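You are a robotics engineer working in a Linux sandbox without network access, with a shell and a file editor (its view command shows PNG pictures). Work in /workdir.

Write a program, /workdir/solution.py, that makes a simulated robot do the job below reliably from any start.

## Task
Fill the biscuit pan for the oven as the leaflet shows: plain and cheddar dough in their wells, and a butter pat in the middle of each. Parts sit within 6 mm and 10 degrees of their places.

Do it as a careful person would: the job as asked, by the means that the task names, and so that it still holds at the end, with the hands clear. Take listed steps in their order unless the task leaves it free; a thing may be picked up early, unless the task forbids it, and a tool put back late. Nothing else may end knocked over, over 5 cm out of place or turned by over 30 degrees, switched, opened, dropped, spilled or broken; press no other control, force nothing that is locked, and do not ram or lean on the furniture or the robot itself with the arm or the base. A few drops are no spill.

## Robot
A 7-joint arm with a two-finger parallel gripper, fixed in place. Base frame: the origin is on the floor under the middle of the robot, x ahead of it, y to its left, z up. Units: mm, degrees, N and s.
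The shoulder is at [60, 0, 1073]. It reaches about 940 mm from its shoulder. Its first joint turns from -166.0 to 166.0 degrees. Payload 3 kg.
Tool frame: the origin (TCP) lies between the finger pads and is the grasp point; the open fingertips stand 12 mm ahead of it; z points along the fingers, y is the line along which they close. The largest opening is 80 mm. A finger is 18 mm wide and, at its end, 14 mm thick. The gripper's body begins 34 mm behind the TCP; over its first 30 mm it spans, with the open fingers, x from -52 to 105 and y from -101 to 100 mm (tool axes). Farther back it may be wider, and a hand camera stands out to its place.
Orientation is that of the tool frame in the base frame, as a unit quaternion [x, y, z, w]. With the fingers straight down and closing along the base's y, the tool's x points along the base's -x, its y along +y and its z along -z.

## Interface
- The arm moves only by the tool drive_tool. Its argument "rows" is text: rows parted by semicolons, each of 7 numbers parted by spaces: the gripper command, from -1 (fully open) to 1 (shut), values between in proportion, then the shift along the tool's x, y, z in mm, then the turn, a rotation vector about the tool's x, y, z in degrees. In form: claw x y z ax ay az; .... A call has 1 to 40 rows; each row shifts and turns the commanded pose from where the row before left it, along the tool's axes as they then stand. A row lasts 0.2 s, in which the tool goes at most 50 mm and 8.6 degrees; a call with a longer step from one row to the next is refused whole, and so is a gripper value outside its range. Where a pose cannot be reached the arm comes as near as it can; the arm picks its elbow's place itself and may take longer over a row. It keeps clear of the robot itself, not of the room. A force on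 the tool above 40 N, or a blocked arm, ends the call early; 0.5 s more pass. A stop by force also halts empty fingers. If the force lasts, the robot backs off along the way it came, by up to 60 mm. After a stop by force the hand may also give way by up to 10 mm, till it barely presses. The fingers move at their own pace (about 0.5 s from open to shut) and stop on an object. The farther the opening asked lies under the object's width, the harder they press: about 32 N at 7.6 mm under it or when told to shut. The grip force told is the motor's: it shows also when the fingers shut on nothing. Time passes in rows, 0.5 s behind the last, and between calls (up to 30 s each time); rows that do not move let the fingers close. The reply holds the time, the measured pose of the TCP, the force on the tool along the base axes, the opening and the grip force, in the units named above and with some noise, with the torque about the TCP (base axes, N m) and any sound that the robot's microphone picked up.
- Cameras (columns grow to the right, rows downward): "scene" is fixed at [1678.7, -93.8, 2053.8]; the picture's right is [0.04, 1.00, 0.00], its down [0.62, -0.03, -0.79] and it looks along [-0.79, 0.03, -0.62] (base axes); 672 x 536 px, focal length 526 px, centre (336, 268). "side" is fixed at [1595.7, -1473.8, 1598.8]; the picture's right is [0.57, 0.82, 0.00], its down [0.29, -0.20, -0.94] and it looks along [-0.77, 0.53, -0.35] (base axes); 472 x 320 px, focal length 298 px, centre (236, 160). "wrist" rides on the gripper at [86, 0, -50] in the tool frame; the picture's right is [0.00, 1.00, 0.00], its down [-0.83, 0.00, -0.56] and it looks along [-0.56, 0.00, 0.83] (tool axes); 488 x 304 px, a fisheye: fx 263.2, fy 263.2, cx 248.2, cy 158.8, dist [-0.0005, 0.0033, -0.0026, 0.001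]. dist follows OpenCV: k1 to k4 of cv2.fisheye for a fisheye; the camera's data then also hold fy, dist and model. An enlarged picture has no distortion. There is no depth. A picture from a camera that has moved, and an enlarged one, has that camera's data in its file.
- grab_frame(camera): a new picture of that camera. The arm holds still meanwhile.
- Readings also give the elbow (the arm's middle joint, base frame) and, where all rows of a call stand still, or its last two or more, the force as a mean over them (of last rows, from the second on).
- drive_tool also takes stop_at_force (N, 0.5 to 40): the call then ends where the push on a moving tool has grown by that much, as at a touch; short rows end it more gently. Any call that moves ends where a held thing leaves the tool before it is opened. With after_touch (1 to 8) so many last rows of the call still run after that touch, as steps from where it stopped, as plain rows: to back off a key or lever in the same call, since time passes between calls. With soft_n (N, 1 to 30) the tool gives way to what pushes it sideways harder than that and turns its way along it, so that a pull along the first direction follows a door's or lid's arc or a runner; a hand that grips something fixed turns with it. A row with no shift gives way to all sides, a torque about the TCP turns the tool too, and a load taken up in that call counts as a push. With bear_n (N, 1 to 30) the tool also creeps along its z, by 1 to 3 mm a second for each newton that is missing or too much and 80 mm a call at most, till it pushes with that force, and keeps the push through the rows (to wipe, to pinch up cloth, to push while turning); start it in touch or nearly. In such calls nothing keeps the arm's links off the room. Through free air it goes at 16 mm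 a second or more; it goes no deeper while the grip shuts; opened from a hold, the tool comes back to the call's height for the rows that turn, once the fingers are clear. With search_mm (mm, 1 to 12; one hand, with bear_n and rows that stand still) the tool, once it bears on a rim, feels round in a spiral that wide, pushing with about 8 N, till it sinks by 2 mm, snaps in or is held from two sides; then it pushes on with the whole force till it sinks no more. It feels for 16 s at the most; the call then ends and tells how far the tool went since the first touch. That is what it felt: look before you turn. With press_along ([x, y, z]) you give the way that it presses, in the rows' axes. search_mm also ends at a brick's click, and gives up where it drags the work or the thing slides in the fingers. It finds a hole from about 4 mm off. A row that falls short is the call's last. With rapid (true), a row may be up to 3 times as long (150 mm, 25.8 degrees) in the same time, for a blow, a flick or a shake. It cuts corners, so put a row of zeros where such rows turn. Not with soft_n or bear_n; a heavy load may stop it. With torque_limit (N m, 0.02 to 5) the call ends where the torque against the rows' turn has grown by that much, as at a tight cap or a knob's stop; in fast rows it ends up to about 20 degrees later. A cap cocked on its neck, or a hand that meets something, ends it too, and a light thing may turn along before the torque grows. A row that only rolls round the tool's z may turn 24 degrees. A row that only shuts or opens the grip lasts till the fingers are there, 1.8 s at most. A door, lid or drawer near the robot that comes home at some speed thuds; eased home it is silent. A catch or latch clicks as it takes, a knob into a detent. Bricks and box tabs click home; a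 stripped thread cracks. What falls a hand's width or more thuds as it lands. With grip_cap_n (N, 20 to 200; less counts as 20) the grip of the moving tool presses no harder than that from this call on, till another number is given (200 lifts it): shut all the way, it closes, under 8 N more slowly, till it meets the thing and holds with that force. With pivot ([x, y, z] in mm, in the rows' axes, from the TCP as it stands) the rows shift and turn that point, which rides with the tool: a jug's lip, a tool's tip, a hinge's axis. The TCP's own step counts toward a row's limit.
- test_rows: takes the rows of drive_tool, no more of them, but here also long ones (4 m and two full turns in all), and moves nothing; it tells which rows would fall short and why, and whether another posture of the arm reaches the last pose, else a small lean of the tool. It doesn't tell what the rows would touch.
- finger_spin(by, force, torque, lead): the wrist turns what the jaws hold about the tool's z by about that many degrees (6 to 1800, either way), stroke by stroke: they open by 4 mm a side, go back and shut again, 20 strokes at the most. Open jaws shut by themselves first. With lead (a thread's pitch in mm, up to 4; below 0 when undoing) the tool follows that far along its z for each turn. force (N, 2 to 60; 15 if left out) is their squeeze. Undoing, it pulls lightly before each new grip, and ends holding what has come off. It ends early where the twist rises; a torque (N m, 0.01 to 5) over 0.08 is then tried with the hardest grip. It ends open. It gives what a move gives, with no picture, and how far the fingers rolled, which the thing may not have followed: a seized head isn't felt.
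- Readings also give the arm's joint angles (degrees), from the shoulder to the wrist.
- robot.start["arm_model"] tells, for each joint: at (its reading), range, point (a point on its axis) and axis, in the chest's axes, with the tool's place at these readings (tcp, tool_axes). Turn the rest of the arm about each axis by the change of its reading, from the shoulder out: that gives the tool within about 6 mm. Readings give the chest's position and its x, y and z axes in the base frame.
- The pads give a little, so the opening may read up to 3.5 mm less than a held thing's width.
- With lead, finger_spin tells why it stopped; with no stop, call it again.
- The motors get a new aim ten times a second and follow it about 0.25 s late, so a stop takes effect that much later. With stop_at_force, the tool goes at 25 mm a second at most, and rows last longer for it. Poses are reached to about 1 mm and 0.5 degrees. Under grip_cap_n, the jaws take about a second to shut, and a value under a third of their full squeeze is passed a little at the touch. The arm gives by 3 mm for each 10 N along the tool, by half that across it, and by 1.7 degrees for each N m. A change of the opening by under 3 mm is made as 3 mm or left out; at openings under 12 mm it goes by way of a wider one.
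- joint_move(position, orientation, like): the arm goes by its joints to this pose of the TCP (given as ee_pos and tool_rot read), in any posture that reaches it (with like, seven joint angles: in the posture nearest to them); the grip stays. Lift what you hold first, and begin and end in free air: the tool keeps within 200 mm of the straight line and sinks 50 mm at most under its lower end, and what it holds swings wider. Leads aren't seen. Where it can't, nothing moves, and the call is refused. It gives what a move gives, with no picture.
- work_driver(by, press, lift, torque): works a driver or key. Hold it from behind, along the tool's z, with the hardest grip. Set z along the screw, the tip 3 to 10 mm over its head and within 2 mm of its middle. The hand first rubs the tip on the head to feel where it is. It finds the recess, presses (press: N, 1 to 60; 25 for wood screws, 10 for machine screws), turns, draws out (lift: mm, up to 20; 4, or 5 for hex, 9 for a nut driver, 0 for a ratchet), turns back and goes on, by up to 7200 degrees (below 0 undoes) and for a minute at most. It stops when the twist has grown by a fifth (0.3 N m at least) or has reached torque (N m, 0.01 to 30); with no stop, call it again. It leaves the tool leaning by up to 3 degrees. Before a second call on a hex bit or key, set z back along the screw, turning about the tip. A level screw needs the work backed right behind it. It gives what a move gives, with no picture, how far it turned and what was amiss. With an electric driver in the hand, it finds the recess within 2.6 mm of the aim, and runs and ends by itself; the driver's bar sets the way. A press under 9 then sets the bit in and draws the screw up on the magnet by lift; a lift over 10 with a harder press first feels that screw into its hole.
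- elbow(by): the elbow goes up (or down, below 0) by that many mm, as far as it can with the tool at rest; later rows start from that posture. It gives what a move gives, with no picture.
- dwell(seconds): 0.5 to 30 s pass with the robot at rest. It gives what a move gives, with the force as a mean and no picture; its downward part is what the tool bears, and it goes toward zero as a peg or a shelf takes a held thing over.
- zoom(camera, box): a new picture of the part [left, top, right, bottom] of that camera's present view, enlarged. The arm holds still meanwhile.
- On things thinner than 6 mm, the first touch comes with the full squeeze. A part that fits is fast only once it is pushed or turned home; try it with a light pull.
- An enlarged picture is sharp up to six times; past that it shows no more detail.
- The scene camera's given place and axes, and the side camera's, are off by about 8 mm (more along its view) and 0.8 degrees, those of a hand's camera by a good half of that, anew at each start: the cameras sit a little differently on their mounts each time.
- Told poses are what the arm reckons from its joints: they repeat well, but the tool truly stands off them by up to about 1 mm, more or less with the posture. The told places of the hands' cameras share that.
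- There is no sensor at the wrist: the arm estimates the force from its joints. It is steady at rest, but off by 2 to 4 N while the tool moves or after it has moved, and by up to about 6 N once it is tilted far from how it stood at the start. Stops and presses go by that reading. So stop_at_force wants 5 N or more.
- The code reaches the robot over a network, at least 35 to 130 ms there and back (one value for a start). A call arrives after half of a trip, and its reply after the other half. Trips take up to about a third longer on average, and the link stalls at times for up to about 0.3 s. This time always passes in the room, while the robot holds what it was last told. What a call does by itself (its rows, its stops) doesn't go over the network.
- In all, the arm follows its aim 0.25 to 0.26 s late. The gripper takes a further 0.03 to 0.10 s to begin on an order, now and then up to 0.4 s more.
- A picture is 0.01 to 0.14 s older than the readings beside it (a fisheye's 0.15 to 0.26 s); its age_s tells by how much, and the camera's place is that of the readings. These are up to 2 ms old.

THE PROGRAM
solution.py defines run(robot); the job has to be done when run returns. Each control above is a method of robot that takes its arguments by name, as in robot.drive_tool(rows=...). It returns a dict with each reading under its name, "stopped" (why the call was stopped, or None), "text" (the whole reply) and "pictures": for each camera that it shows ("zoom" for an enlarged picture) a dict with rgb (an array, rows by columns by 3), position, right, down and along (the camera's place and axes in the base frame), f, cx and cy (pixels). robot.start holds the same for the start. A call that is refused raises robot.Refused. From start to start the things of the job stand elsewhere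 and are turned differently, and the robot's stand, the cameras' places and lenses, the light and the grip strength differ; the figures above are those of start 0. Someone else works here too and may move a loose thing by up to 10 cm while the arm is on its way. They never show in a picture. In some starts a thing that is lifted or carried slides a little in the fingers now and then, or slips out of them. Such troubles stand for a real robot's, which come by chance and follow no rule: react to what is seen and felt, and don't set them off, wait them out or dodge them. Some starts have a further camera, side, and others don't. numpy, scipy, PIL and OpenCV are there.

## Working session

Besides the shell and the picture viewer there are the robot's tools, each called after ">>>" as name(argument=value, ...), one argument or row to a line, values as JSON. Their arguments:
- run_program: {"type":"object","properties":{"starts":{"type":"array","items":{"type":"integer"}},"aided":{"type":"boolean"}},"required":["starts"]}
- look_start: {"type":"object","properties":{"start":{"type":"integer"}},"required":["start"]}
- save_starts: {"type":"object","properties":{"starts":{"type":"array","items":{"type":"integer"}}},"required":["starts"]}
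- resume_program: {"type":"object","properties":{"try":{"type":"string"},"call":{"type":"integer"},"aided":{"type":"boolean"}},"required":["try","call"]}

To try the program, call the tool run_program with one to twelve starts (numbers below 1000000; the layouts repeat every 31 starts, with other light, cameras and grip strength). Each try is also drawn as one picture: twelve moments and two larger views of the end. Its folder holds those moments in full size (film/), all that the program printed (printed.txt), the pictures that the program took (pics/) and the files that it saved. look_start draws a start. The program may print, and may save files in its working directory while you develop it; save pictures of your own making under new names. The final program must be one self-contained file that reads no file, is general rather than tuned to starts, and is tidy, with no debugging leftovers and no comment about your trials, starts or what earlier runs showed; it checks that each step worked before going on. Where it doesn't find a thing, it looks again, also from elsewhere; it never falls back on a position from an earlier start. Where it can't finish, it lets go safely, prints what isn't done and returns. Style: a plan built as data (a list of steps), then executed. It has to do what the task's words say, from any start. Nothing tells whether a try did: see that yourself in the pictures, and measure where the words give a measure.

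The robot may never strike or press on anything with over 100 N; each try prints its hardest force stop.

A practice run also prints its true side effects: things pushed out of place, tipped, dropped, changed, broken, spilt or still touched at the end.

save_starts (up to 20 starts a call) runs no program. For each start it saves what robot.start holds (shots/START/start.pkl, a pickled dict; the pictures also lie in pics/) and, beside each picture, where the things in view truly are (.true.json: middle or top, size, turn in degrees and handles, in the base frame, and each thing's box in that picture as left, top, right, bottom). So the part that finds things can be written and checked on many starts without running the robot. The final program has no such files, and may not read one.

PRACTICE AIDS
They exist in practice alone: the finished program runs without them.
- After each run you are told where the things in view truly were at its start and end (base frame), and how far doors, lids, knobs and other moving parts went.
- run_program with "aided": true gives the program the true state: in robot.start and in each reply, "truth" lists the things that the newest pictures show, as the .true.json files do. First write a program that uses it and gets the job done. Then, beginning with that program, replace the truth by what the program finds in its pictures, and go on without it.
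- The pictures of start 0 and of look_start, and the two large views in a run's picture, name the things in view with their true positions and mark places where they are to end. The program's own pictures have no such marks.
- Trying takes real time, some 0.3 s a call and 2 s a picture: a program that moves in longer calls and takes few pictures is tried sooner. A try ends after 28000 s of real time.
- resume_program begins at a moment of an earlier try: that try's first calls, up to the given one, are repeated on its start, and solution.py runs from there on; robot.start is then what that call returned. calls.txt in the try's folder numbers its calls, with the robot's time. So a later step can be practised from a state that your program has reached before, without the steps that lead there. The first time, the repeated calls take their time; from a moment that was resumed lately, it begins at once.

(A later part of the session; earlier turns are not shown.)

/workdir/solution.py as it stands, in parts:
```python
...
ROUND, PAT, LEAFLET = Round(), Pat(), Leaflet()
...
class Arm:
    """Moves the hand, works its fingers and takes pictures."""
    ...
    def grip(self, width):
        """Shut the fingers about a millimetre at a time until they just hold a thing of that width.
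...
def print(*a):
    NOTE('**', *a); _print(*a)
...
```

>>> run_program(
  starts=[166,162,163,164,167,169,170,171,172,173,174,175],
  aided=true,
)

```text
start 166: the program ran to its end; ended at 1113 s after 824 calls; force stops 0; side effects: none; picture: runs/030_start166/film.png
truly, at the start (base frame, mm): cast iron biscuit pan middle [520.0, 354.0, 748.0], turned 0.0 degrees; plain dough round middle [693.0, 216.0, 762.0], turned -179.0 degrees; butter pat middle [348.0, 367.0, 753.0], turned 164.0 degrees; plain dough round middle [775.0, 344.0, 762.0], turned -129.0 degrees; butter pat middle [303.0, 404.0, 753.0], turned 0.0 degrees; cheddar dough round middle [781.0, 192.0, 762.0], turned -114.0 degrees; butter pat middle [359.0, 430.0, 753.0], turned -2.0 degrees; plain dough round middle [774.0, 429.0, 762.0], turned -29.0 degrees; butter pat middle [303.0, 458.0, 753.0], turned 1.0 degrees; cheddar dough round middle [692.0, 301.0, 762.0], turned 21.0 degrees; butter pat middle [360.0, 484.0, 753.0], turned -3.0 degrees; plain dough round middle [690.0, 386.0, 762.0], turned 71.0 degrees; butter pat middle [317.0, 528.0, 753.0], turned 53.0 degrees; cheddar dough round middle [766.0, 527.0, 759.0], turned 159.0 degrees; butter pat middle [395.0, 553.0, 750.0], turned 12.0 degrees; butter slab middle [331.0, 457.0, 743.0], turned -1.0 degrees
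truly, at the end (base frame, mm): cast iron biscuit pan middle [520.0, 354.0, 748.0], turned 0.0 degrees; plain dough round middle [462.0, 345.0, 759.0], turned -179.0 degrees; butter pat middle [521.0, 310.0, 779.0], turned -180.0 degrees; plain dough round middle [521.0, 242.0, 759.0], turned -150.0 degrees; butter pat middle [520.0, 378.0, 779.0], turned 0.0 degrees; cheddar dough round middle [461.0, 276.0, 759.0], turned -164.0 degrees; butter pat middle [460.0, 277.0, 779.0], turned 0.0 degrees; plain dough round middle [578.0, 343.0, 759.0], turned -40.0 degrees; butter pat middle [462.0, 344.0, 779.0], turned 0.0 degrees; cheddar dough round middle [521.0, 377.0, 759.0], turned -90.0 degrees; butter pat middle [521.0, 241.0, 779.0], turned 0.0 degrees; plain dough round middle [521.0, 310.0, 759.0], turned 71.0 degrees; butter pat middle [580.0, 276.0, 779.0], turned 90.0 degrees; cheddar dough round middle [580.0, 276.0, 759.0], turned 87.0 degrees; butter pat middle [395.0, 553.0, 750.0], turned 12.0 degrees; pastry board middle [733.0, 344.0, 744.0], turned 1.0 degrees
butter for well 6: no piece can be taken
butter for well 6: no piece can be taken
Not done: butter for well 6
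calls 824 max grip 5.7 twist 41.6 real 1243 cpu 144

start 162: the program ran to its end; ended at 975 s after 739 calls; force stops 0; side effects: none; picture: runs/030_start162/film.png
truly, at the start (base frame, mm): cast iron biscuit pan middle [470.0, 355.0, 748.0], turned 0.0 degrees; plain dough round middle [640.0, 202.0, 762.0], turned -180.0 degrees; butter pat middle [322.0, 289.0, 746.0], turned 117.0 degrees; plain dough round middle [742.0, 315.0, 762.0], turned -87.0 degrees; butter pat middle [251.0, 411.0, 753.0], turned 5.0 degrees; cheddar dough round middle [740.0, 183.0, 762.0], turned 168.0 degrees; butter pat middle [305.0, 442.0, 753.0], turned 3.0 degrees; plain dough round middle [724.0, 414.0, 762.0], turned -30.0 degrees; butter pat middle [247.0, 465.0, 753.0], turned 7.0 degrees; cheddar dough round middle [540.0, 163.0, 754.0], turned 89.0 degrees; butter pat middle [301.0, 496.0, 753.0], turned 2.0 degrees; plain dough round middle [630.0, 292.0, 762.0], turned 171.0 degrees; butter pat middle [243.0, 519.0, 753.0], turned 8.0 degrees; cheddar dough round middle [633.0, 492.0, 762.0], turned -88.0 degrees; butter pat middle [297.0, 550.0, 753.0], turned 1.0 degrees; butter slab middle [275.0, 467.0, 743.0], turned 4.0 degrees
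truly, at the end (base frame, mm): cast iron biscuit pan middle [470.0, 355.0, 748.0], turned 0.0 degrees; plain dough round middle [410.0, 344.0, 759.0], turned 180.0 degrees; butter pat middle [469.0, 309.0, 779.0], turned 90.0 degrees; plain dough round middle [529.0, 344.0, 759.0], turned -58.0 degrees; butter pat middle [413.0, 276.0, 779.0], turned 0.0 degrees; cheddar dough round middle [471.0, 378.0, 759.0], turned 88.0 degrees; butter pat middle [411.0, 343.0, 779.0], turned 0.0 degrees; plain dough round middle [469.0, 243.0, 759.0], turned -81.0 degrees; butter pat middle [470.0, 241.0, 779.0], turned 0.0 degrees; cheddar dough round middle [411.0, 275.0, 759.0], turned -151.0 degrees; butter pat middle [470.0, 377.0, 779.0], turned 0.0 degrees; plain dough round middle [469.0, 310.0, 759.0], turned 170.0 degrees; butter pat middle [529.0, 276.0, 779.0], turned 0.0 degrees; cheddar dough round middle [530.0, 275.0, 759.0], turned 32.0 degrees; butter pat middle [530.0, 344.0, 779.0], turned 0.0 degrees; pastry board middle [682.0, 330.0, 744.0], turned 0.0 degrees
The pan is filled.
calls 739 max grip 6.4 twist 39.3 real 1090 cpu 88

start 163: the program did not end by itself; ended at 564 s after 390 calls; force stops 1, the hardest at 1282 N; side effects: bp round5 broken; picture: runs/030_start163/film.png
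truly, at the start (base frame, mm): cast iron biscuit pan middle [420.0, 355.0, 748.0], turned 0.0 degrees; plain dough round middle [587.0, 287.0, 762.0], turned -38.0 degrees; butter pat middle [247.0, 295.0, 746.0], turned -49.0 degrees; plain dough round middle [680.0, 341.0, 762.0], turned -131.0 degrees; butter pat middle [212.0, 410.0, 753.0], turned 6.0 degrees; cheddar dough round middle [683.0, 199.0, 762.0], turned -100.0 degrees; butter pat middle [265.0, 442.0, 753.0], turned 4.0 degrees; plain dough round middle [457.0, 141.0, 754.0], turned 143.0 degrees; butter pat middle [207.0, 464.0, 753.0], turned 8.0 degrees; cheddar dough round middle [595.0, 525.0, 759.0], turned 155.0 degrees; butter pat middle [274.0, 491.0, 753.0], turned 100.0 degrees; plain dough round middle [596.0, 384.0, 762.0], turned 69.0 degrees; butter pat middle [201.0, 517.0, 753.0], turned 9.0 degrees; cheddar dough round middle [684.0, 441.0, 762.0], turned -50.0 degrees; butter pat middle [254.0, 550.0, 753.0], turned 2.0 degrees; butter slab middle [234.0, 466.0, 743.0], turned 6.0 degrees
truly, at the end (base frame, mm): cast iron biscuit pan middle [420.0, 355.0, 748.0], turned 0.0 degrees; plain dough round middle [361.0, 343.0, 759.0], turned -38.0 degrees; butter pat middle [247.0, 295.0, 746.0], turned -49.0 degrees; plain dough round middle [421.0, 309.0, 759.0], turned -130.0 degrees; butter pat middle [212.0, 410.0, 753.0], turned 6.0 degrees; cheddar dough round middle [683.0, 199.0, 762.0], turned -100.0 degrees; plain dough round middle [421.0, 241.0, 759.0], turned 97.0 degrees; cheddar dough round middle [595.0, 525.0, 759.0], turned 155.0 degrees; butter pat middle [274.0, 491.0, 753.0], turned 100.0 degrees; plain dough round middle [-10550.0, -8050.0, -59986.0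], turned 69.0 degrees; butter pat middle [201.0, 517.0, 753.0], turned 9.0 degrees; cheddar dough round middle [684.0, 441.0, 762.0], turned -50.0 degrees; butter pat middle [254.0, 550.0, 753.0], turned 2.0 degrees; pastry board middle [638.0, 342.0, 744.0], turned -1.0 degrees; butter slab middle [234.0, 466.0, 743.0], turned 6.0 degrees; blue measuring spoon middle [785.0, 335.0, 745.0], turned -90.0 degrees
plain for well 0: the fingers found nothing
plain for well 6: no piece can be taken

start 164: the program ran to its end; ended at 749 s after 563 calls; force stops 0; side effects: none; picture: runs/030_start164/film.png
truly, at the start (base frame, mm): cast iron biscuit pan middle [470.0, 354.0, 748.0], turned 0.0 degrees; plain dough round middle [565.0, 128.0, 754.0], turned -42.0 degrees; butter pat middle [296.0, 320.0, 746.0], turned -90.0 degrees; plain dough round middle [727.0, 325.0, 762.0], turned -128.0 degrees; butter pat middle [282.0, 407.0, 753.0], turned -116.0 degrees; cheddar dough round middle [729.0, 184.0, 762.0], turned 86.0 degrees; butter pat middle [323.0, 438.0, 753.0], turned -1.0 degrees; plain dough round middle [736.0, 417.0, 762.0], turned 168.0 degrees; butter pat middle [275.0, 474.0, 753.0], turned 103.0 degrees; cheddar dough round middle [634.0, 256.0, 762.0], turned -90.0 degrees; butter pat middle [323.0, 492.0, 753.0], turned -3.0 degrees; plain dough round middle [636.0, 394.0, 762.0], turned 3.0 degrees; butter pat middle [204.0, 506.0, 746.0], turned -66.0 degrees; cheddar dough round middle [644.0, 478.0, 762.0], turned 163.0 degrees; butter pat middle [323.0, 546.0, 753.0], turned -4.0 degrees; pastry board middle [685.0, 325.0, 744.0], turned 2.0 degrees
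truly, at the end (base frame, mm): cast iron biscuit pan middle [470.0, 354.0, 748.0], turned 0.0 degrees; plain dough round middle [470.0, 243.0, 759.0], turned -102.0 degrees; butter pat middle [470.0, 310.0, 779.0], turned -90.0 degrees; plain dough round middle [470.0, 310.0, 759.0], turned -128.0 degrees; butter pat middle [411.0, 276.0, 779.0], turned -90.0 degrees; cheddar dough round middle [530.0, 276.0, 759.0], turned -154.0 degrees; butter pat middle [412.0, 345.0, 779.0], turned 0.0 degrees; plain dough round middle [529.0, 345.0, 759.0], turned -172.0 degrees; butter pat middle [470.0, 243.0, 779.0], turned 90.0 degrees; cheddar dough round middle [471.0, 379.0, 759.0], turned -170.0 degrees; butter pat middle [531.0, 275.0, 779.0], turned 0.0 degrees; plain dough round middle [411.0, 345.0, 759.0], turned 3.0 degrees; butter pat middle [472.0, 378.0, 779.0], turned -90.0 degrees; cheddar dough round middle [411.0, 276.0, 759.0], turned 103.0 degrees; butter pat middle [530.0, 344.0, 779.0], turned 0.0 degrees; pastry board middle [685.0, 325.0, 744.0], turned 2.0 degrees
The pan is filled.
calls 563 max grip 4.8 twist 34.6 real 920 cpu 90

start 167: the program ran to its end; ended at 731 s after 570 calls; force stops 0; side effects: none; picture: runs/030_start167/film.png
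truly, at the start (base frame, mm): cast iron biscuit pan middle [370.0, 404.0, 748.0], turned 0.0 degrees; plain dough round middle [540.0, 252.0, 762.0], turned 180.0 degrees; butter pat middle [232.0, 360.0, 746.0], turned 118.0 degrees; plain dough round middle [537.0, 372.0, 762.0], turned 21.0 degrees; butter pat middle [142.0, 395.0, 746.0], turned -46.0 degrees; cheddar dough round middle [643.0, 409.0, 762.0], turned 166.0 degrees; butter pat middle [223.0, 446.0, 753.0], turned 65.0 degrees; plain dough round middle [636.0, 567.0, 758.0], turned 145.0 degrees; butter pat middle [167.0, 515.0, 753.0], turned 2.0 degrees; cheddar dough round middle [524.0, 458.0, 762.0], turned -82.0 degrees; butter pat middle [223.0, 542.0, 753.0], turned -3.0 degrees; plain dough round middle [461.0, 206.0, 754.0], turned -115.0 degrees; cheddar dough round middle [551.0, 533.0, 762.0], turned -8.0 degrees; butter pat middle [228.0, 606.0, 753.0], turned 118.0 degrees; pastry board middle [582.0, 380.0, 744.0], turned 0.0 degrees; butter slab middle [195.0, 515.0, 743.0], turned 0.0 degrees
truly, at the end (base frame, mm): cast iron biscuit pan middle [370.0, 404.0, 748.0], turned 0.0 degrees; plain dough round middle [369.0, 359.0, 759.0], turned -180.0 degrees; butter pat middle [370.0, 359.0, 779.0], turned 90.0 degrees; plain dough round middle [310.0, 394.0, 759.0], turned 20.0 degrees; butter pat middle [371.0, 427.0, 779.0], turned -90.0 degrees; cheddar dough round middle [427.0, 326.0, 759.0], turned -74.0 degrees; butter pat middle [370.0, 291.0, 779.0], turned 90.0 degrees; plain dough round middle [429.0, 394.0, 759.0], turned 147.0 degrees; butter pat middle [311.0, 394.0, 779.0], turned 0.0 degrees; cheddar dough round middle [370.0, 427.0, 759.0], turned -52.0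 degrees; butter pat middle [310.0, 325.0, 779.0], turned 0.0 degrees; plain dough round middle [370.0, 292.0, 759.0], turned -115.0 degrees; butter pat middle [430.0, 325.0, 779.0], turned -180.0 degrees; cheddar dough round middle [311.0, 325.0, 759.0], turned -68.0 degrees; butter pat middle [428.0, 394.0, 779.0], turned 90.0 degrees; pastry board middle [582.0, 380.0, 744.0], turned 0.0 degrees
The pan is filled.
calls 570 max grip 4.6 twist 37.9 real 891 cpu 89

start 169: the program ran to its end; ended at 686 s after 570 calls; force stops 0; side effects: none; picture: runs/030_start169/film.png
truly, at the start (base frame, mm): cast iron biscuit pan middle [370.0, 454.0, 748.0], turned 0.0 degrees; plain dough round middle [636.0, 255.0, 761.0], turned -5.0 degrees; butter pat middle [211.0, 488.0, 753.0], turned 3.0 degrees; plain dough round middle [557.0, 640.0, 754.0], turned -168.0 degrees; butter pat middle [154.0, 511.0, 753.0], turned 4.0 degrees; cheddar dough round middle [530.0, 267.0, 762.0], turned 64.0 degrees; butter pat middle [208.0, 542.0, 753.0], turned 2.0 degrees; plain dough round middle [624.0, 514.0, 762.0], turned -30.0 degrees; butter pat middle [151.0, 565.0, 753.0], turned 5.0 degrees; cheddar dough round middle [540.0, 387.0, 762.0], turned 20.0 degrees; butter pat middle [205.0, 596.0, 753.0], turned 1.0 degrees; plain dough round middle [540.0, 472.0, 762.0], turned 70.0 degrees; butter pat middle [168.0, 722.0, 746.0], turned -139.0 degrees; cheddar dough round middle [540.0, 557.0, 762.0], turned 120.0 degrees; butter pat middle [202.0, 649.0, 753.0], turned 0.0 degrees; butter slab middle [178.0, 567.0, 743.0], turned 3.0 degrees
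truly, at the end (base frame, mm): cast iron biscuit pan middle [370.0, 454.0, 748.0], turned 0.0 degrees; plain dough round middle [368.0, 342.0, 759.0], turned -7.0 degrees; butter pat middle [369.0, 477.0, 779.0], turned 0.0 degrees; plain dough round middle [428.0, 445.0, 759.0], turned -179.0 degrees; butter pat middle [313.0, 443.0, 779.0], turned 0.0 degrees; cheddar dough round middle [429.0, 376.0, 759.0], turned 13.0 degrees; butter pat middle [370.0, 409.0, 779.0], turned 0.0 degrees; plain dough round middle [369.0, 410.0, 759.0], turned -31.0 degrees; butter pat middle [311.0, 376.0, 779.0], turned 0.0 degrees; cheddar dough round middle [311.0, 377.0, 759.0], turned 140.0 degrees; butter pat middle [368.0, 342.0, 779.0], turned 0.0 degrees; plain dough round middle [311.0, 444.0, 759.0], turned 49.0 degrees; butter pat middle [428.0, 444.0, 779.0], turned 180.0 degrees; cheddar dough round middle [369.0, 478.0, 759.0], turned 129.0 degrees; butter pat middle [427.0, 375.0, 779.0], turned 0.0 degrees; pastry board middle [582.0, 430.0, 744.0], turned 0.0 degrees
The pan is filled.
calls 570 max grip 4.6 twist 51.7 real 865 cpu 90

start 170: the program ran to its end; ended at 919 s after 674 calls; force stops 0; side effects: none; picture: runs/030_start170/film.png
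truly, at the start (base frame, mm): cast iron biscuit pan middle [525.0, 372.0, 748.0], turned 0.0 degrees; plain dough round middle [718.0, 156.0, 761.0], turned 84.0 degrees; butter pat middle [564.0, 171.0, 746.0], turned -19.0 degrees; plain dough round middle [788.0, 327.0, 762.0], turned -20.0 degrees; butter pat middle [301.0, 410.0, 753.0], turned 5.0 degrees; cheddar dough round middle [774.0, 244.0, 762.0], turned -80.0 degrees; butter pat middle [355.0, 441.0, 753.0], turned 3.0 degrees; plain dough round middle [774.0, 414.0, 762.0], turned -30.0 degrees; butter pat middle [297.0, 464.0, 753.0], turned 6.0 degrees; cheddar dough round middle [690.0, 287.0, 762.0], turned 20.0 degrees; butter pat middle [351.0, 495.0, 753.0], turned 2.0 degrees; plain dough round middle [690.0, 372.0, 762.0], turned 70.0 degrees; butter pat middle [293.0, 518.0, 753.0], turned 7.0 degrees; cheddar dough round middle [687.0, 538.0, 754.0], turned -86.0 degrees; butter pat middle [347.0, 549.0, 753.0], turned 0.0 degrees
truly, at the end (base frame, mm): cast iron biscuit pan middle [525.0, 372.0, 748.0], turned 0.0 degrees; plain dough round middle [467.0, 361.0, 759.0], turned 82.0 degrees; butter pat middle [527.0, 327.0, 779.0], turned 0.0 degrees; plain dough round middle [526.0, 260.0, 759.0], turned -30.0 degrees; butter pat middle [467.0, 361.0, 779.0], turned 0.0 degrees; cheddar dough round middle [468.0, 293.0, 759.0], turned 30.0 degrees; butter pat middle [525.0, 394.0, 779.0], turned 1.0 degrees; plain dough round middle [585.0, 361.0, 759.0], turned -30.0 degrees; butter pat middle [468.0, 293.0, 779.0], turned 0.0 degrees; cheddar dough round middle [526.0, 394.0, 759.0], turned -90.0 degrees; butter pat middle [527.0, 260.0, 779.0], turned 0.0 degrees; plain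 dough round middle [526.0, 328.0, 759.0], turned 71.0 degrees; butter pat middle [586.0, 293.0, 779.0], turned 0.0 degrees; cheddar dough round middle [586.0, 292.0, 759.0], turned 25.0 degrees; butter pat middle [586.0, 361.0, 779.0], turned 1.0 degrees; pastry board middle [732.0, 330.0, 744.0], turned 0.0 degrees
plain for well 0: there is no way to take the piece
The pan is filled.
calls 674 max grip 6.7 twist 40.3 real 1056 cpu 106

start 171: the program ran to its end; ended at 941 s after 772 calls; force stops 0; side effects: none; picture: runs/030_start171/film.png
truly, at the start (base frame, mm): cast iron biscuit pan middle [420.0, 454.0, 748.0], turned 0.0 degrees; plain dough round middle [621.0, 257.0, 761.0], turned -107.0 degrees; butter pat middle [249.0, 419.0, 746.0], turned -12.0 degrees; plain dough round middle [679.0, 429.0, 762.0], turned -131.0 degrees; butter pat middle [199.0, 428.0, 746.0], turned 27.0 degrees; cheddar dough round middle [495.0, 259.0, 754.0], turned -8.0 degrees; butter pat middle [273.0, 538.0, 753.0], turned -1.0 degrees; plain dough round middle [691.0, 540.0, 762.0], turned 82.0 degrees; butter pat middle [217.0, 565.0, 753.0], turned 2.0 degrees; cheddar dough round middle [594.0, 389.0, 762.0], turned 19.0 degrees; butter pat middle [273.0, 592.0, 753.0], turned -3.0 degrees; plain dough round middle [596.0, 474.0, 762.0], turned 69.0 degrees; butter pat middle [217.0, 619.0, 753.0], turned 3.0 degrees; cheddar dough round middle [614.0, 609.0, 760.0], turned 101.0 degrees; butter pat middle [273.0, 646.0, 753.0], turned -4.0 degrees; butter slab middle [245.0, 565.0, 743.0], turned 0.0 degrees
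truly, at the end (base frame, mm): cast iron biscuit pan middle [420.0, 454.0, 748.0], turned 0.0 degrees; plain dough round middle [421.0, 341.0, 759.0], turned -107.0 degrees; butter pat middle [420.0, 411.0, 779.0], turned 0.0 degrees; plain dough round middle [420.0, 410.0, 759.0], turned -131.0 degrees; butter pat middle [421.0, 478.0, 779.0], turned 0.0 degrees; cheddar dough round middle [360.0, 376.0, 759.0], turned -68.0 degrees; butter pat middle [362.0, 376.0, 779.0], turned 0.0 degrees; plain dough round middle [478.0, 445.0, 759.0], turned 81.0 degrees; butter pat middle [362.0, 444.0, 779.0], turned 0.0 degrees; cheddar dough round middle [420.0, 478.0, 759.0], turned 69.0 degrees; butter pat middle [420.0, 342.0, 779.0], turned 0.0 degrees; plain dough round middle [361.0, 445.0, 759.0], turned 58.0 degrees; butter pat middle [478.0, 444.0, 779.0], turned 0.0 degrees; cheddar dough round middle [479.0, 377.0, 759.0], turned -152.0 degrees; butter pat middle [479.0, 377.0, 779.0], turned 0.0 degrees; pastry board middle [637.0, 431.0, 744.0], turned -1.0 degrees
The pan is filled.
calls 772 max grip 4.6 twist 42.3 real 1064 cpu 92

start 172: the program ran to its end; ended at 943 s after 742 calls; force stops 0; side effects: none; picture: runs/030_start172/film.png
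truly, at the start (base frame, mm): cast iron biscuit pan middle [370.0, 404.0, 748.0], turned 0.0 degrees; plain dough round middle [447.0, 201.0, 754.0], turned -94.0 degrees; butter pat middle [215.0, 354.0, 746.0], turned 27.0 degrees; plain dough round middle [634.0, 370.0, 762.0], turned 36.0 degrees; butter pat middle [164.0, 446.0, 753.0], turned 4.0 degrees; cheddar dough round middle [588.0, 233.0, 762.0], turned -121.0 degrees; butter pat middle [218.0, 476.0, 753.0], turned 2.0 degrees; plain dough round middle [569.0, 592.0, 754.0], turned 89.0 degrees; butter pat middle [161.0, 500.0, 753.0], turned 5.0 degrees; cheddar dough round middle [540.0, 337.0, 762.0], turned 20.0 degrees; butter pat middle [215.0, 530.0, 753.0], turned 0.0 degrees; plain dough round middle [540.0, 422.0, 762.0], turned 70.0 degrees; butter pat middle [158.0, 554.0, 753.0], turned 6.0 degrees; cheddar dough round middle [540.0, 507.0, 762.0], turned 120.0 degrees; butter pat middle [212.0, 584.0, 753.0], turned -1.0 degrees; pastry board middle [582.0, 380.0, 744.0], turned 0.0 degrees
truly, at the end (base frame, mm): cast iron biscuit pan middle [370.0, 404.0, 748.0], turned 0.0 degrees; plain dough round middle [370.0, 292.0, 759.0], turned -94.0 degrees; butter pat middle [371.0, 358.0, 779.0], turned 0.0 degrees; plain dough round middle [370.0, 359.0, 759.0], turned 35.0 degrees; butter pat middle [312.0, 325.0, 779.0], turned 0.0 degrees; cheddar dough round middle [429.0, 325.0, 759.0], turned -161.0 degrees; butter pat middle [311.0, 393.0, 779.0], turned 0.0 degrees; plain dough round middle [430.0, 394.0, 759.0], turned 91.0 degrees; butter pat middle [370.0, 292.0, 779.0], turned 1.0 degrees; cheddar dough round middle [371.0, 428.0, 759.0], turned 30.0 degrees; butter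 pat middle [370.0, 427.0, 779.0], turned 0.0 degrees; plain dough round middle [311.0, 394.0, 759.0], turned 70.0 degrees; butter pat middle [428.0, 324.0, 779.0], turned 0.0 degrees; cheddar dough round middle [312.0, 325.0, 759.0], turned 153.0 degrees; butter pat middle [430.0, 393.0, 779.0], turned 0.0 degrees; pastry board middle [582.0, 380.0, 744.0], turned 0.0 degrees
cheddar for well 3: stopped in row 6: the held thing left the tool; the commanded pose is now the measured one
The pan is filled.
calls 742 max grip 7.8 twist 45.1 real 1102 cpu 110

start 173: the program ran to its end; ended at 725 s after 578 calls; force stops 0; side effects: none; picture: runs/030_start173/film.png
truly, at the start (base frame, mm): cast iron biscuit pan middle [520.0, 304.0, 748.0], turned 0.0 degrees; plain dough round middle [674.0, 144.0, 762.0], turned -102.0 degrees; butter pat middle [357.0, 254.0, 746.0], turned 20.0 degrees; plain dough round middle [786.0, 365.0, 762.0], turned 159.0 degrees; butter pat middle [326.0, 369.0, 753.0], turned 147.0 degrees; cheddar dough round middle [789.0, 244.0, 762.0], turned -71.0 degrees; butter pat middle [373.0, 388.0, 753.0], turned -1.0 degrees; plain dough round middle [768.0, 113.0, 762.0], turned -171.0 degrees; butter pat middle [317.0, 415.0, 753.0], turned 2.0 degrees; cheddar dough round middle [690.0, 237.0, 762.0], turned 20.0 degrees; butter pat middle [373.0, 442.0, 753.0], turned -3.0 degrees; plain dough round middle [685.0, 348.0, 762.0], turned -17.0 degrees; butter pat middle [280.0, 460.0, 750.0], turned -64.0 degrees; cheddar dough round middle [731.0, 467.0, 758.0], turned -157.0 degrees; butter pat middle [373.0, 496.0, 753.0], turned -4.0 degrees; butter slab middle [345.0, 415.0, 743.0], turned 0.0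 degrees
truly, at the end (base frame, mm): cast iron biscuit pan middle [520.0, 304.0, 748.0], turned 0.0 degrees; plain dough round middle [520.0, 260.0, 759.0], turned -102.0 degrees; butter pat middle [522.0, 261.0, 779.0], turned 0.0 degrees; plain dough round middle [579.0, 294.0, 759.0], turned 159.0 degrees; butter pat middle [461.0, 226.0, 779.0], turned 180.0 degrees; cheddar dough round middle [461.0, 226.0, 759.0], turned -152.0 degrees; butter pat middle [463.0, 294.0, 779.0], turned 1.0 degrees; plain dough round middle [520.0, 192.0, 759.0], turned 140.0 degrees; butter pat middle [580.0, 227.0, 779.0], turned 0.0 degrees; cheddar dough round middle [521.0, 328.0, 759.0], turned -60.0 degrees; butter pat middle [520.0, 191.0, 779.0], turned 0.0 degrees; plain dough round middle [460.0, 294.0, 759.0], turned -17.0 degrees; butter pat middle [520.0, 328.0, 779.0], turned -90.0 degrees; cheddar dough round middle [581.0, 226.0, 759.0], turned -47.0 degrees; butter pat middle [581.0, 294.0, 779.0], turned 0.0 degrees; pastry board middle [732.0, 280.0, 744.0], turned 0.0 degrees
The pan is filled.
calls 578 max grip 4.8 twist 29.4 real 896 cpu 87

start 174: the program ran to its end; ended at 700 s after 570 calls; force stops 0; side effects: none; picture: runs/030_start174/film.png
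truly, at the start (base frame, mm): cast iron biscuit pan middle [420.0, 404.0, 748.0], turned 0.0 degrees; plain dough round middle [575.0, 221.0, 762.0], turned -157.0 degrees; butter pat middle [252.0, 372.0, 746.0], turned -66.0 degrees; plain dough round middle [674.0, 379.0, 762.0], turned -130.0 degrees; cheddar dough round middle [682.0, 243.0, 762.0], turned 35.0 degrees; plain dough round middle [674.0, 464.0, 762.0], turned -30.0 degrees; butter pat middle [217.0, 515.0, 753.0], turned 2.0 degrees; cheddar dough round middle [585.0, 322.0, 762.0], turned -46.0 degrees; butter pat middle [273.0, 542.0, 753.0], turned -3.0 degrees; plain dough round middle [590.0, 422.0, 762.0], turned 70.0 degrees; cheddar dough round middle [590.0, 507.0, 762.0], turned 120.0 degrees; butter pat middle [273.0, 596.0, 753.0], turned -4.0 degrees
truly, at the end (base frame, mm): cast iron biscuit pan middle [420.0, 404.0, 748.0], turned 0.0 degrees; plain dough round middle [420.0, 359.0, 759.0], turned -158.0 degrees; butter pat middle [422.0, 358.0, 779.0], turned -90.0 degrees; plain dough round middle [419.0, 292.0, 759.0], turned -150.0 degrees; butter pat middle [361.0, 392.0, 779.0], turned 0.0 degrees; cheddar dough round middle [478.0, 325.0, 759.0], turned 175.0 degrees; butter pat middle [361.0, 325.0, 779.0], turned 0.0 degrees; plain dough round middle [479.0, 393.0, 759.0], turned 9.0 degrees; butter pat middle [479.0, 325.0, 779.0], turned 0.0 degrees; cheddar dough round middle [420.0, 428.0, 759.0], turned -125.0 degrees; butter pat middle [419.0, 290.0, 779.0], turned 0.0 degrees; plain dough round middle [361.0, 393.0, 759.0], turned 71.0 degrees; butter pat middle [419.0, 427.0, 779.0], turned -180.0 degrees; cheddar dough round middle [361.0, 325.0, 759.0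], turned -120.0 degrees; butter pat middle [480.0, 393.0, 779.0], turned 0.0 degrees; pastry board middle [632.0, 380.0, 744.0], turned 0.0 degrees
The pan is filled.
calls 570 max grip 4.6 twist 33.4 real 891 cpu 89

start 175: the program ran to its end; ended at 1039 s after 790 calls; force stops 0; side effects: none; picture: runs/030_start175/film.png
truly, at the start (base frame, mm): cast iron biscuit pan middle [470.0, 305.0, 748.0], turned 0.0 degrees; plain dough round middle [500.0, 104.0, 754.0], turned -69.0 degrees; butter pat middle [312.0, 253.0, 746.0], turned 125.0 degrees; plain dough round middle [737.0, 296.0, 762.0], turned 6.0 degrees; butter pat middle [257.0, 278.0, 746.0], turned -127.0 degrees; cheddar dough round middle [719.0, 149.0, 762.0], turned -12.0 degrees; butter pat middle [323.0, 388.0, 753.0], turned -1.0 degrees; plain dough round middle [816.0, 301.0, 760.0], turned 92.0 degrees; butter pat middle [267.0, 415.0, 753.0], turned 2.0 degrees; cheddar dough round middle [627.0, 162.0, 762.0], turned -108.0 degrees; butter pat middle [323.0, 442.0, 753.0], turned -3.0 degrees; plain dough round middle [637.0, 310.0, 762.0], turned 69.0 degrees; butter pat middle [221.0, 550.0, 746.0], turned -118.0 degrees; cheddar dough round middle [639.0, 423.0, 762.0], turned -76.0 degrees; butter pat middle [323.0, 496.0, 753.0], turned -4.0 degrees; butter slab middle [295.0, 415.0, 743.0], turned 0.0 degrees
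truly, at the end (base frame, mm): cast iron biscuit pan middle [470.0, 305.0, 748.0], turned 0.0 degrees; plain dough round middle [469.0, 192.0, 759.0], turned -69.0 degrees; butter pat middle [469.0, 329.0, 779.0], turned 91.0 degrees; plain dough round middle [410.0, 293.0, 759.0], turned 6.0 degrees; butter pat middle [470.0, 259.0, 779.0], turned -90.0 degrees; cheddar dough round middle [527.0, 227.0, 759.0], turned 109.0 degrees; butter pat middle [410.0, 227.0, 779.0], turned 0.0 degrees; plain dough round middle [529.0, 295.0, 759.0], turned 95.0 degrees; butter pat middle [469.0, 192.0, 779.0], turned 0.0 degrees; cheddar dough round middle [469.0, 328.0, 759.0], turned 162.0 degrees; butter pat middle [528.0, 227.0, 779.0], turned 0.0 degrees; plain dough round middle [469.0, 260.0, 759.0], turned 69.0 degrees; butter pat middle [529.0, 296.0, 779.0], turned -89.0 degrees; cheddar dough round middle [410.0, 226.0, 759.0], turned -136.0 degrees; butter pat middle [410.0, 293.0, 779.0], turned 0.0 degrees; pastry board middle [679.0, 267.0, 744.0], turned -1.0 degrees
cheddar for well 1: the piece isn't where it was
The pan is filled.
calls 790 max grip 6.5 twist 35.4 real 1149 cpu 109
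```

```bash
cd /workdir && ls runs/030_start163 runs/030_start163/film && cat runs/030_start163/notes.txt | cut -c1-220 && tail -40 runs/030_start163/calls.txt | cut -c1-260
```

```text
runs/030_start163:
calls.txt
film
film.png
notes.txt
pics
printed.txt
solution.py

runs/030_start163/film:
00_0s.png
01_22s.png
02_64s.png
03_82s.png
04_104s.png
05_137s.png
06_199s.png
07_258s.png
08_320s.png
09_375s.png
10_465s.png
11_564s.png
plain for well 0 t 0.0
       4 elbow None [72.4, -15.9, -37.3] -> [72.4, -15.9, -37.3]
       7 elbow None [76.8, 8.0, -32.7] -> [76.8, 8.0, -32.7]
       10 elbow None [62.0, 8.2, -39.9] -> [62.0, 8.2, -39.9]
       13 elbow None [68.7, 9.1, -32.0] -> [68.7, 9.1, -32.0]
       16 elbow None [66.5, 34.7, -27.2] -> [60.2, 33.1, -19.4]
** survey 30 pan [420.6 309.2] 90.0 n 14 leaflet [303.5 -32.9]
   inspect 36 True [597.1 383.1 761.5] err [ 1.1 -0.9 -0.5] tilt 0/0
   inspect 41 True [597.3 383.1 761.5] err [ 1.3 -0.9 -0.5] tilt 0/0
       68 drive_tool stopped in row 1: the force on the tool passed its limit at 1282 N (the readings are from after the stop); the commanded pose is now the measured one [34.1, 44.4, 1.6] -> [32.6, 40.4, 2.4]
** plain for well 0: the fingers found nothing
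       91 elbow None [34.0, -4.1, 32.9] -> [34.0, -4.1, 32.9]
       94 elbow None [32.1, 18.2, 32.9] -> [32.0, 18.2, 32.9]
       97 elbow None [21.6, -5.0, 32.3] -> [21.7, -4.9, 32.3]
       100 elbow None [14.4, 12.9, 23.3] -> [14.4, 12.9, 23.3]
       103 elbow None [12.4, -12.9, 21.5] -> [12.4, -12.9, 21.5]
       118 elbow None [23.1, 21.1, 32.3] -> [41.5, 18.5, 12.6]
       121 elbow None [50.4, 12.2, 25.1] -> [50.4, 12.2, 25.0]
       124 elbow None [46.5, -10.4, 24.4] -> [46.5, -10.4, 24.4]
       135 elbow None [12.8, 33.5, 27.7] -> [25.0, 31.0, 12.8]
       142 elbow None [33.8, -3.9, 33.1] -> [33.8, -3.9, 33.1]
       145 elbow None [29.6, 18.9, 35.5] -> [29.6, 18.9, 35.5]
       148 elbow None [18.5, -5.1, 35.5] -> [18.5, -5.1, 35.5]
** survey 150 pan [420.5 309.2] 90.0 n 13 leaflet [303.3 -33.2]
       151 elbow None [11.4, 13.1, 26.1] -> [11.4, 13.1, 26.1]
   inspect 154 True [680.3 339.9 761.5] err [ 0.3 -1.1 -0.5] tilt 0/0
   inspect 159 True [680.4 339.9 761.5] err [ 0.4 -1.1 -0.5] tilt 0/0
   took 196 lean 0 cost 9 [ 0. -0. 10.] w 53.6 F 5.4
   hold 198 [ 0. -0. 10.] F 5.5 err [ 0.3  0.1 -1. ] tilt 0/0
       200 elbow None [15.4, 17.2, 22.8] -> [15.4, 17.3, 22.8]
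   hold 203 [ 0. -0. 10.] F 5.8 err [-0.1  0.1 -1.4] tilt 0/0
   inspect 207 True [421.6 308.2 759. ] err [ 0.6 -0.8 -0. ] tilt 0/0
plain for well 2 t 323.0
       208 elbow None [16.2, 19.2, 21.4] -> [16.2, 19.2, 21.4]
   inspect 211 True [587.7 286.4 761.5] err [ 0.7 -0.6 -0.5] tilt 0/0
   inspect 216 True [587.8 286.3 761.5] err [ 0.8 -0.7 -0.5] tilt 0/0
   took 250 lean 0 cost 9 [ 0. -0. 10.] w 53.4 F 5.6
   hold 252 [ 0. -0. 10.] F 5.5 err [ 0.5  0.3 -1.5] tilt 0/1
       254 elbow None [20.8, 15.5, 24.9] -> [20.8, 15.5, 24.9]
   hold 257 [ 0. -0. 10.] F 5.5 err [ 0.6  0.4 -1.2] tilt 0/0
   inspect 261 True [362.5 342.3 759. ] err [ 1.5 -0.7 -0. ] tilt 0/0
plain for well 4 t 383.0
       262 elbow None [22.8, 17.3, 22.5] -> [22.8, 17.4, 22.5]
   inspect 265 True [458.1 140.5 754. ] err [ 1.1 -0.5 -0. ] tilt 0/0
   inspect 270 True [458.3 140.5 754. ] err [ 1.3 -0.5 -0. ] tilt 0/0
   took 298 lean 0 cost 10 [ 0. -0. 10.] w 53.4 F 5.3
       299 elbow None [-3.8, 10.7, 20.9] -> [-3.8, 10.7, 20.9]
   hold 301 [ 0.1  0.1 13.4] F 4.8 err [ 0.1 -0.6 -0.9] tilt 0/1
   hold 306 [ 0.1  0.1 13.4] F 4.5 err [-0.1 -0.7  0.2] tilt 0/1
   inspect 310 True [422.  239.8 759. ] err [ 1.  -1.2 -0. ] tilt 0/0
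plain for well 6 t 438.3
** plain for well 6: no piece can be taken
       315 elbow None [15.7, 7.5, 26.3] -> [15.7, 7.4, 26.3]
       320 elbow None [13.5, 8.8, 24.1] -> [13.5, 8.8, 24.1]
       323 elbow None [25.5, 33.8, 22.0] -> [41.9, 31.7, 2.4]
       330 elbow None [15.8, 5.8, 21.4] -> [15.8, 5.9, 21.4]
       333 elbow None [30.4, -4.2, 36.5] -> [30.4, -4.2, 36.5]
       336 elbow None [26.8, 19.1, 38.4] -> [53.2, 15.4, 10.9]
       347 elbow None [41.1, 4.6, -31.1] -> [41.1, 4.5, -31.1]
       360 elbow None [53.4, 11.8, 21.9] -> [53.4, 11.8, 21.9]
       363 elbow None [49.8, -10.4, 21.2] -> [49.8, -10.4, 21.2]
       374 elbow None [17.6, 32.2, 21.9] -> [17.6, 32.2, 21.9]
       379 elbow None [9.4, 6.0, 27.4] -> [9.4, 6.0, 27.4]
       382 elbow None [24.4, -4.2, 42.7] -> [24.4, -4.2, 42.7]
       385 elbow None [21.8, 21.1, 43.7] -> [33.6, 18.0, 31.2]
       388 elbow None [23.5, -4.8, 30.5] -> [23.5, -4.8, 30.5]
351 515.5 s grab_frame
352 517.9 s drive_tool
353 518.0 s grab_frame
354 520.4 s drive_tool
355 520.4 s grab_frame
356 522.8 s drive_tool
357 522.9 s grab_frame
358 525.1 s drive_tool
359 525.2 s grab_frame
360 526.1 s elbow
361 528.3 s drive_tool
362 528.4 s grab_frame
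363 529.3 s elbow
364 534.5 s drive_tool
365 534.6 s grab_frame
366 536.8 s drive_tool
367 536.8 s grab_frame
368 538.6 s drive_tool
369 538.7 s grab_frame
370 540.7 s drive_tool
371 540.8 s grab_frame
372 544.2 s drive_tool
373 544.3 s grab_frame
374 545.2 s elbow
375 547.6 s drive_tool
376 547.7 s grab_frame
377 550.1 s drive_tool
378 550.1 s grab_frame
379 551.0 s elbow
380 553.4 s drive_tool
381 553.5 s grab_frame
382 554.4 s elbow
383 557.8 s drive_tool
384 557.9 s grab_frame
385 559.0 s elbow
386 561.0 s drive_tool
387 561.1 s grab_frame
388 562.0 s elbow
389 563.8 s drive_tool
390 563.9 s grab_frame
```

View /workdir/runs/030_start163/film.png

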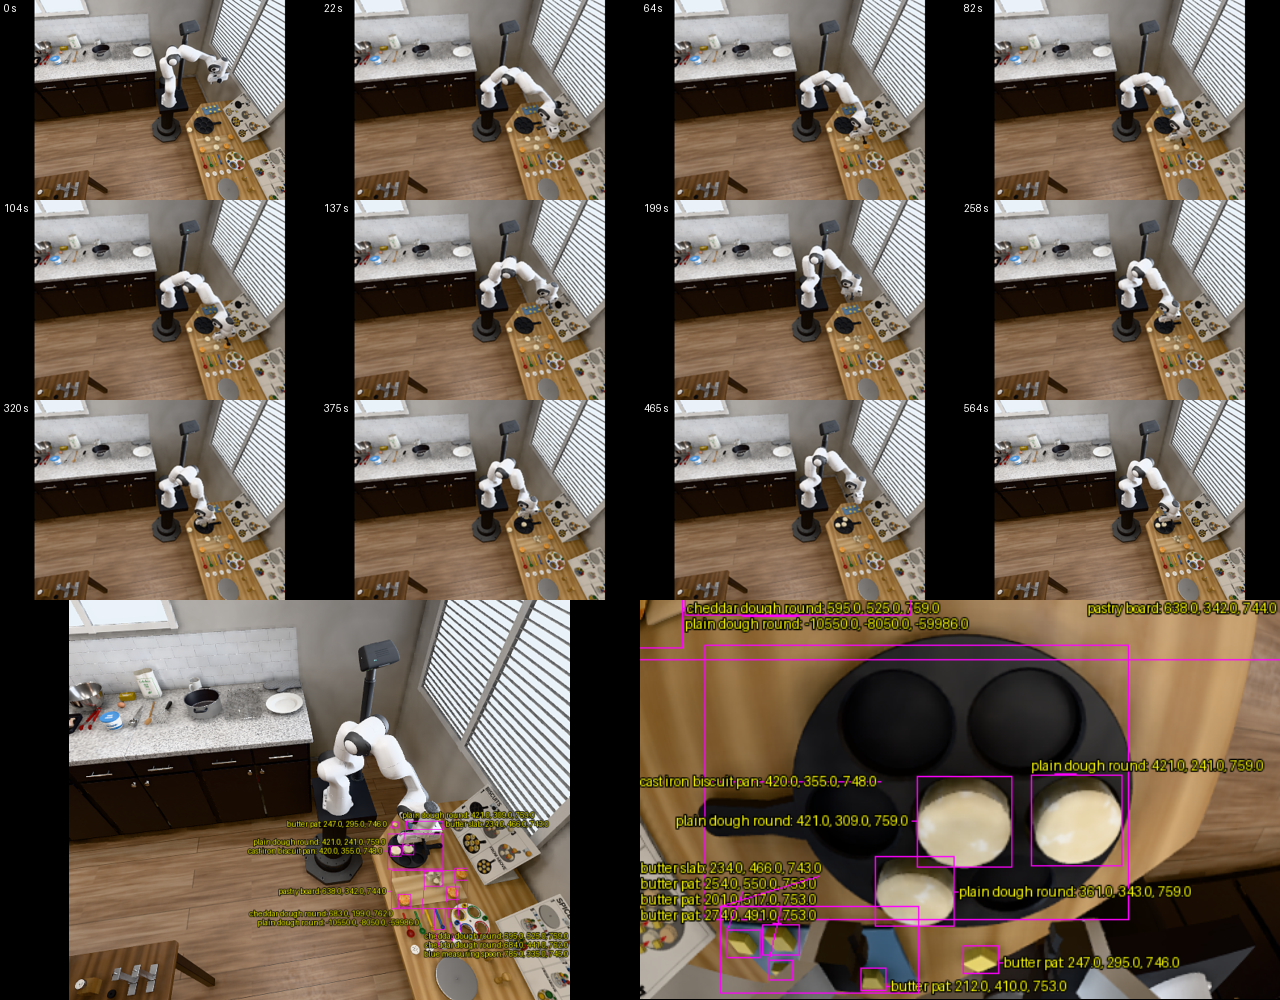

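```bash
cd /workdir && cat runs/030_start163/printed.txt | head; sed -n 36,75p runs/030_start163/calls.txt | tr '\n' '|'; echo; for r in runs/030_start*; do echo $r $(grep took $r/notes.txt | sed 's/.* w \([0-9.]*\) F \([0-9.]*\)/\1:\2/' | tr '\n' ' '); done; echo; for r in runs/024_start*; do echo $r $(grep took $r/notes.txt | sed 's/.* w \([0-9.]*\) F \([0-9.]*\)/\1:\2/' | tr '\n' ' '); done; grep -n -A18 "def grip" runs/024_start124/solution.py; ls tmp dbg
```

```text
plain for well 0: the fingers found nothing
plain for well 6: no piece can be taken
36 65.4 s zoom|37 66.3 s grab_frame|38 70.0 s drive_tool|39 70.8 s drive_tool|40 72.5 s drive_tool|41 72.6 s zoom|42 73.6 s test_rows|43 76.4 s drive_tool|44 77.9 s drive_tool|45 79.1 s drive_tool|46 80.4 s drive_tool|47 81.2 s drive_tool|48 82.2 s drive_tool|49 83.5 s drive_tool|50 84.8 s drive_tool|51 85.7 s drive_tool|52 87.1 s drive_tool|53 88.4 s drive_tool|54 89.4 s drive_tool|55 90.7 s drive_tool|56 92.0 s drive_tool|57 92.8 s drive_tool|58 93.6 s drive_tool|59 94.4 s drive_tool|60 95.4 s drive_tool|61 96.6 s drive_tool|62 97.9 s drive_tool|63 98.9 s drive_tool|64 99.7 s drive_tool|65 101.0 s drive_tool|66 101.9 s drive_tool|67 103.2 s drive_tool|68 104.3 s drive_tool|69 105.1 s drive_tool|70 106.4 s drive_tool|71 107.2 s drive_tool|72 108.0 s drive_tool|73 111.6 s drive_tool|74 111.7 s grab_frame|75 115.1 s drive_tool|
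runs/030_start162 53.0:5.9 53.8:6.0 53.2:5.7 53.8:5.2 53.8:5.5 53.8:6.3 53.6:5.6 23.2:6.1 23.6:3.2 23.2:5.3 23.2:5.0 23.2:5.0 23.2:5.1 23.2:5.0
runs/030_start163 53.6:5.4 53.4:5.6 53.4:5.3
runs/030_start164 53.5:4.1 53.5:4.1 53.5:4.8 53.5:4.5 52.8:3.8 53.5:3.9 52.8:4.5 23.4:3.3 23.4:3.7 23.4:4.2 23.4:3.4 23.4:4.1 23.4:3.2 23.4:3.4
runs/030_start166 52.9:5.0 53.2:4.6 53.0:4.6 53.2:4.5 53.8:5.5 53.2:5.2 53.6:4.9 53.6:4.8 23.3:4.6 23.3:4.3 23.3:4.4 23.7:2.4 23.3:5.0 23.3:4.8
runs/030_start167 53.8:4.2 53.7:4.2 53.8:3.8 53.7:4.5 53.5:2.8 53.4:3.6 53.8:4.4 23.4:3.9 23.3:3.2 23.3:3.6 23.3:4.1 23.4:3.1 23.4:3.5 23.4:3.4
runs/030_start169 53.3:3.9 53.6:4.0 53.1:4.2 52.9:3.5 53.6:3.4 53.7:4.1 53.8:3.6 23.3:3.2 23.3:3.7 23.3:3.6 23.3:3.4 23.3:4.0 23.3:3.3 23.3:3.6
runs/030_start170 53.0:3.4 53.8:3.7 53.8:3.0 53.6:3.0 53.8:3.7 53.8:6.0 53.1:2.8 23.2:5.8 23.5:3.3 23.5:3.2 23.5:3.5 23.5:3.9 23.2:5.6 23.5:3.5
runs/030_start171 53.6:4.2 53.6:3.9 53.3:3.7 53.6:3.7 53.6:4.0 53.3:3.8 53.3:3.8 53.3:3.7 23.3:3.3 23.7:3.0 23.3:3.6 23.3:3.5 23.3:3.4 23.3:3.3 23.3:4.0
runs/030_start172 53.0:3.4 52.8:6.1 53.0:6.1 52.8:6.1 53.2:5.9 53.0:2.9 53.8:3.6 23.0:6.5 23.0:7.0 23.4:2.9 22.8:7.3 23.4:3.0 23.4:2.9 23.6:2.9
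runs/030_start173 53.1:3.4 53.6:3.6 53.1:3.5 52.8:3.9 53.3:4.3 53.8:4.6 53.8:3.8 23.2:4.1 23.2:3.7 23.2:3.6 23.2:4.2 23.2:4.4 23.2:3.7 23.2:4.2
runs/030_start174 53.8:4.0 53.0:3.2 53.0:2.8 53.8:3.8 53.0:4.1 53.3:4.1 53.8:3.5 23.5:3.4 23.3:3.5 23.3:3.8 23.3:4.4 23.3:3.2 23.3:4.2 23.3:3.7
runs/030_start175 53.9:5.4 53.6:6.3 53.0:5.9 53.0:5.7 53.6:5.7 53.3:5.3 53.6:6.2 23.2:4.5 23.6:2.3 23.2:4.8 23.2:5.3 23.2:5.1 23.2:4.9 23.6:2.9

runs/024_start124 53.9:3.8 52.9:4.0 53.9:3.0 53.9:3.2 53.2:3.8 53.9:4.4 53.5:2.7 53.5:3.7 23.6:3.0 23.4:3.7 23.6:2.6 23.6:2.8 23.4:3.4 23.4:3.5 23.6:3.0
runs/024_start126 53.9:3.6 53.4:2.6 52.8:4.3 53.4:4.5 53.1:3.4 53.9:4.2 53.9:2.9 53.6:3.6 53.6:3.9 53.4:3.5 23.5:2.7 23.5:2.8 23.5:3.3 23.5:3.7 23.5:2.8 23.5:3.6 23.5:3.5
runs/024_start127 53.8:2.7 53.4:2.4 53.4:2.4 53.8:1.9 53.4:2.0 53.0:2.1 53.8:2.1 23.8:2.6 23.8:2.4 23.8:2.0 23.8:2.3 23.8:1.9 23.8:2.2 23.8:1.9
runs/024_start128 53.6:2.2 53.1:3.7 53.8:4.5 53.8:3.2 53.8:3.6 53.6:3.9 53.8:3.7 53.6:3.0 23.4:3.8 23.4:3.4 23.7:2.7 23.5:2.9 23.4:3.2 23.4:3.5 23.5:2.7
runs/024_start129 53.6:2.9 53.6:3.3 52.8:3.5 53.6:3.4 53.2:2.6 53.6:2.6 53.6:3.5 23.2:3.1 23.6:3.0 23.6:2.4 23.2:2.7 23.2:2.9 23.2:3.7 23.2:3.6
runs/024_start130 53.7:3.6 53.4:3.2 53.7:3.7 53.7:3.2 52.8:3.6 52.8:3.4 53.4:3.5 53.7:3.7 53.7:3.2 23.4:2.8 23.4:2.7 23.4:2.7 23.4:3.1 23.4:3.0 23.4:3.4 23.4:2.7
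runs/024_start134 53.2:1.7 53.2:2.5 52.8:2.9 53.6:2.6 53.6:2.3 53.6:2.7 53.6:2.7 53.8:2.5 53.8:2.2 23.6:2.6 23.6:2.8 23.6:2.1 23.6:2.1 23.6:2.8 23.6:2.2 23.6:2.8
runs/024_start135
runs/024_start137 53.2:3.2 53.0:2.5 53.6:2.7 53.6:2.1 53.6:1.9 53.2:2.0 53.6:1.7 23.6:2.5 23.6:2.5 23.6:2.6 23.6:3.0 23.6:3.0 23.6:1.9
runs/024_start151 53.9:1.9 53.5:1.9 53.5:2.1 53.5:2.6 53.5:2.2 53.8:1.4 53.1:1.8 53.8:2.1 53.9:2.2 23.7:2.0 23.7:2.1 23.7:2.1 23.7:2.2 23.7:1.9 23.7:2.8 23.7:2.4
898:    def grip(self, width):
899-        """Shut the fingers a millimetre at a time until they just hold a thing of that width.
900-
901-        They can't make so small a step, so each one is a wider opening and two short closings.
902-        """
903-        self.open_to(width + 2.5)
904-        touches = 0
905-        for _ in range(16):
906-            touches += self.holds_something()
907-            if self.state["grasp_force"] > GRIP_FORCE or touches == 4 or self.state["width"] < width - 5:
908-                break
909-            for change in (5.0, -2.6, -2.6):
910-                self.open_to(self.state["width"] + change)
911-        if not self.holds_something():
912-            raise Trouble("the fingers found nothing")
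913-
914-    def holds_something(self):
915-        return self.state["grasp_force"] > GRIP_FORCE / 2.5
916-
dbg:
z_debug.py

tmp:
a.png
b.png
dev.py
ed.py
g.py
lib.py
m.py
sc0.png
sc12.png
sc18.png
sc24.png
sc30.png
sc6.png
t.py
t1.py
t2.py
t3.py
t4.py
t5.py
t6.py
t7.py
t8.py
u1.py
u2.py
v1.py
w0.png
w1.py
w16.png
w2.py
w3.py
w4.py
w5.py
w6.py
x1.py
x2.py
x3.py
y1.py
y2.py
y3.py
y4.py
y5.py
y6.py
z1.py
z2.py
z3.py
z4.py
```

```bash
cd /workdir && cat > dbg/t_ladder.py <<'EOF'

def run(robot):
    robot.start['arm_model'] = {'point': [None, [60, 0, 0]]}
    robot.start['pictures'] = robot.grab_frame(camera='wrist')['pictures']
    arm = Arm(robot)
    f = Arm.open_to
    def g(self, o):
        t = self.state['t']; w = self.state['width']
        f(self, o)
        s = self.state
        print(f"ask {o:.2f} ({o-w:+.2f}) -> w {s['width']} F {s['grasp_force']} dt {s['t']-t:.1f} force {s['force']} {s['stopped'] or ''}")
    Arm.open_to = g
    try: arm.grip(ROUND.width)
    except Trouble as e: print(e)
    print(arm.state['text'])
EOF
cat src/*.py dbg/t_ladder.py > solution.py; grep -n "^ROUND\|^PAT " src/*.py
```

```text
src/d_shapes.py:93:ROUND, PAT, LEAFLET = Round(), Pat(), Leaflet()
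```

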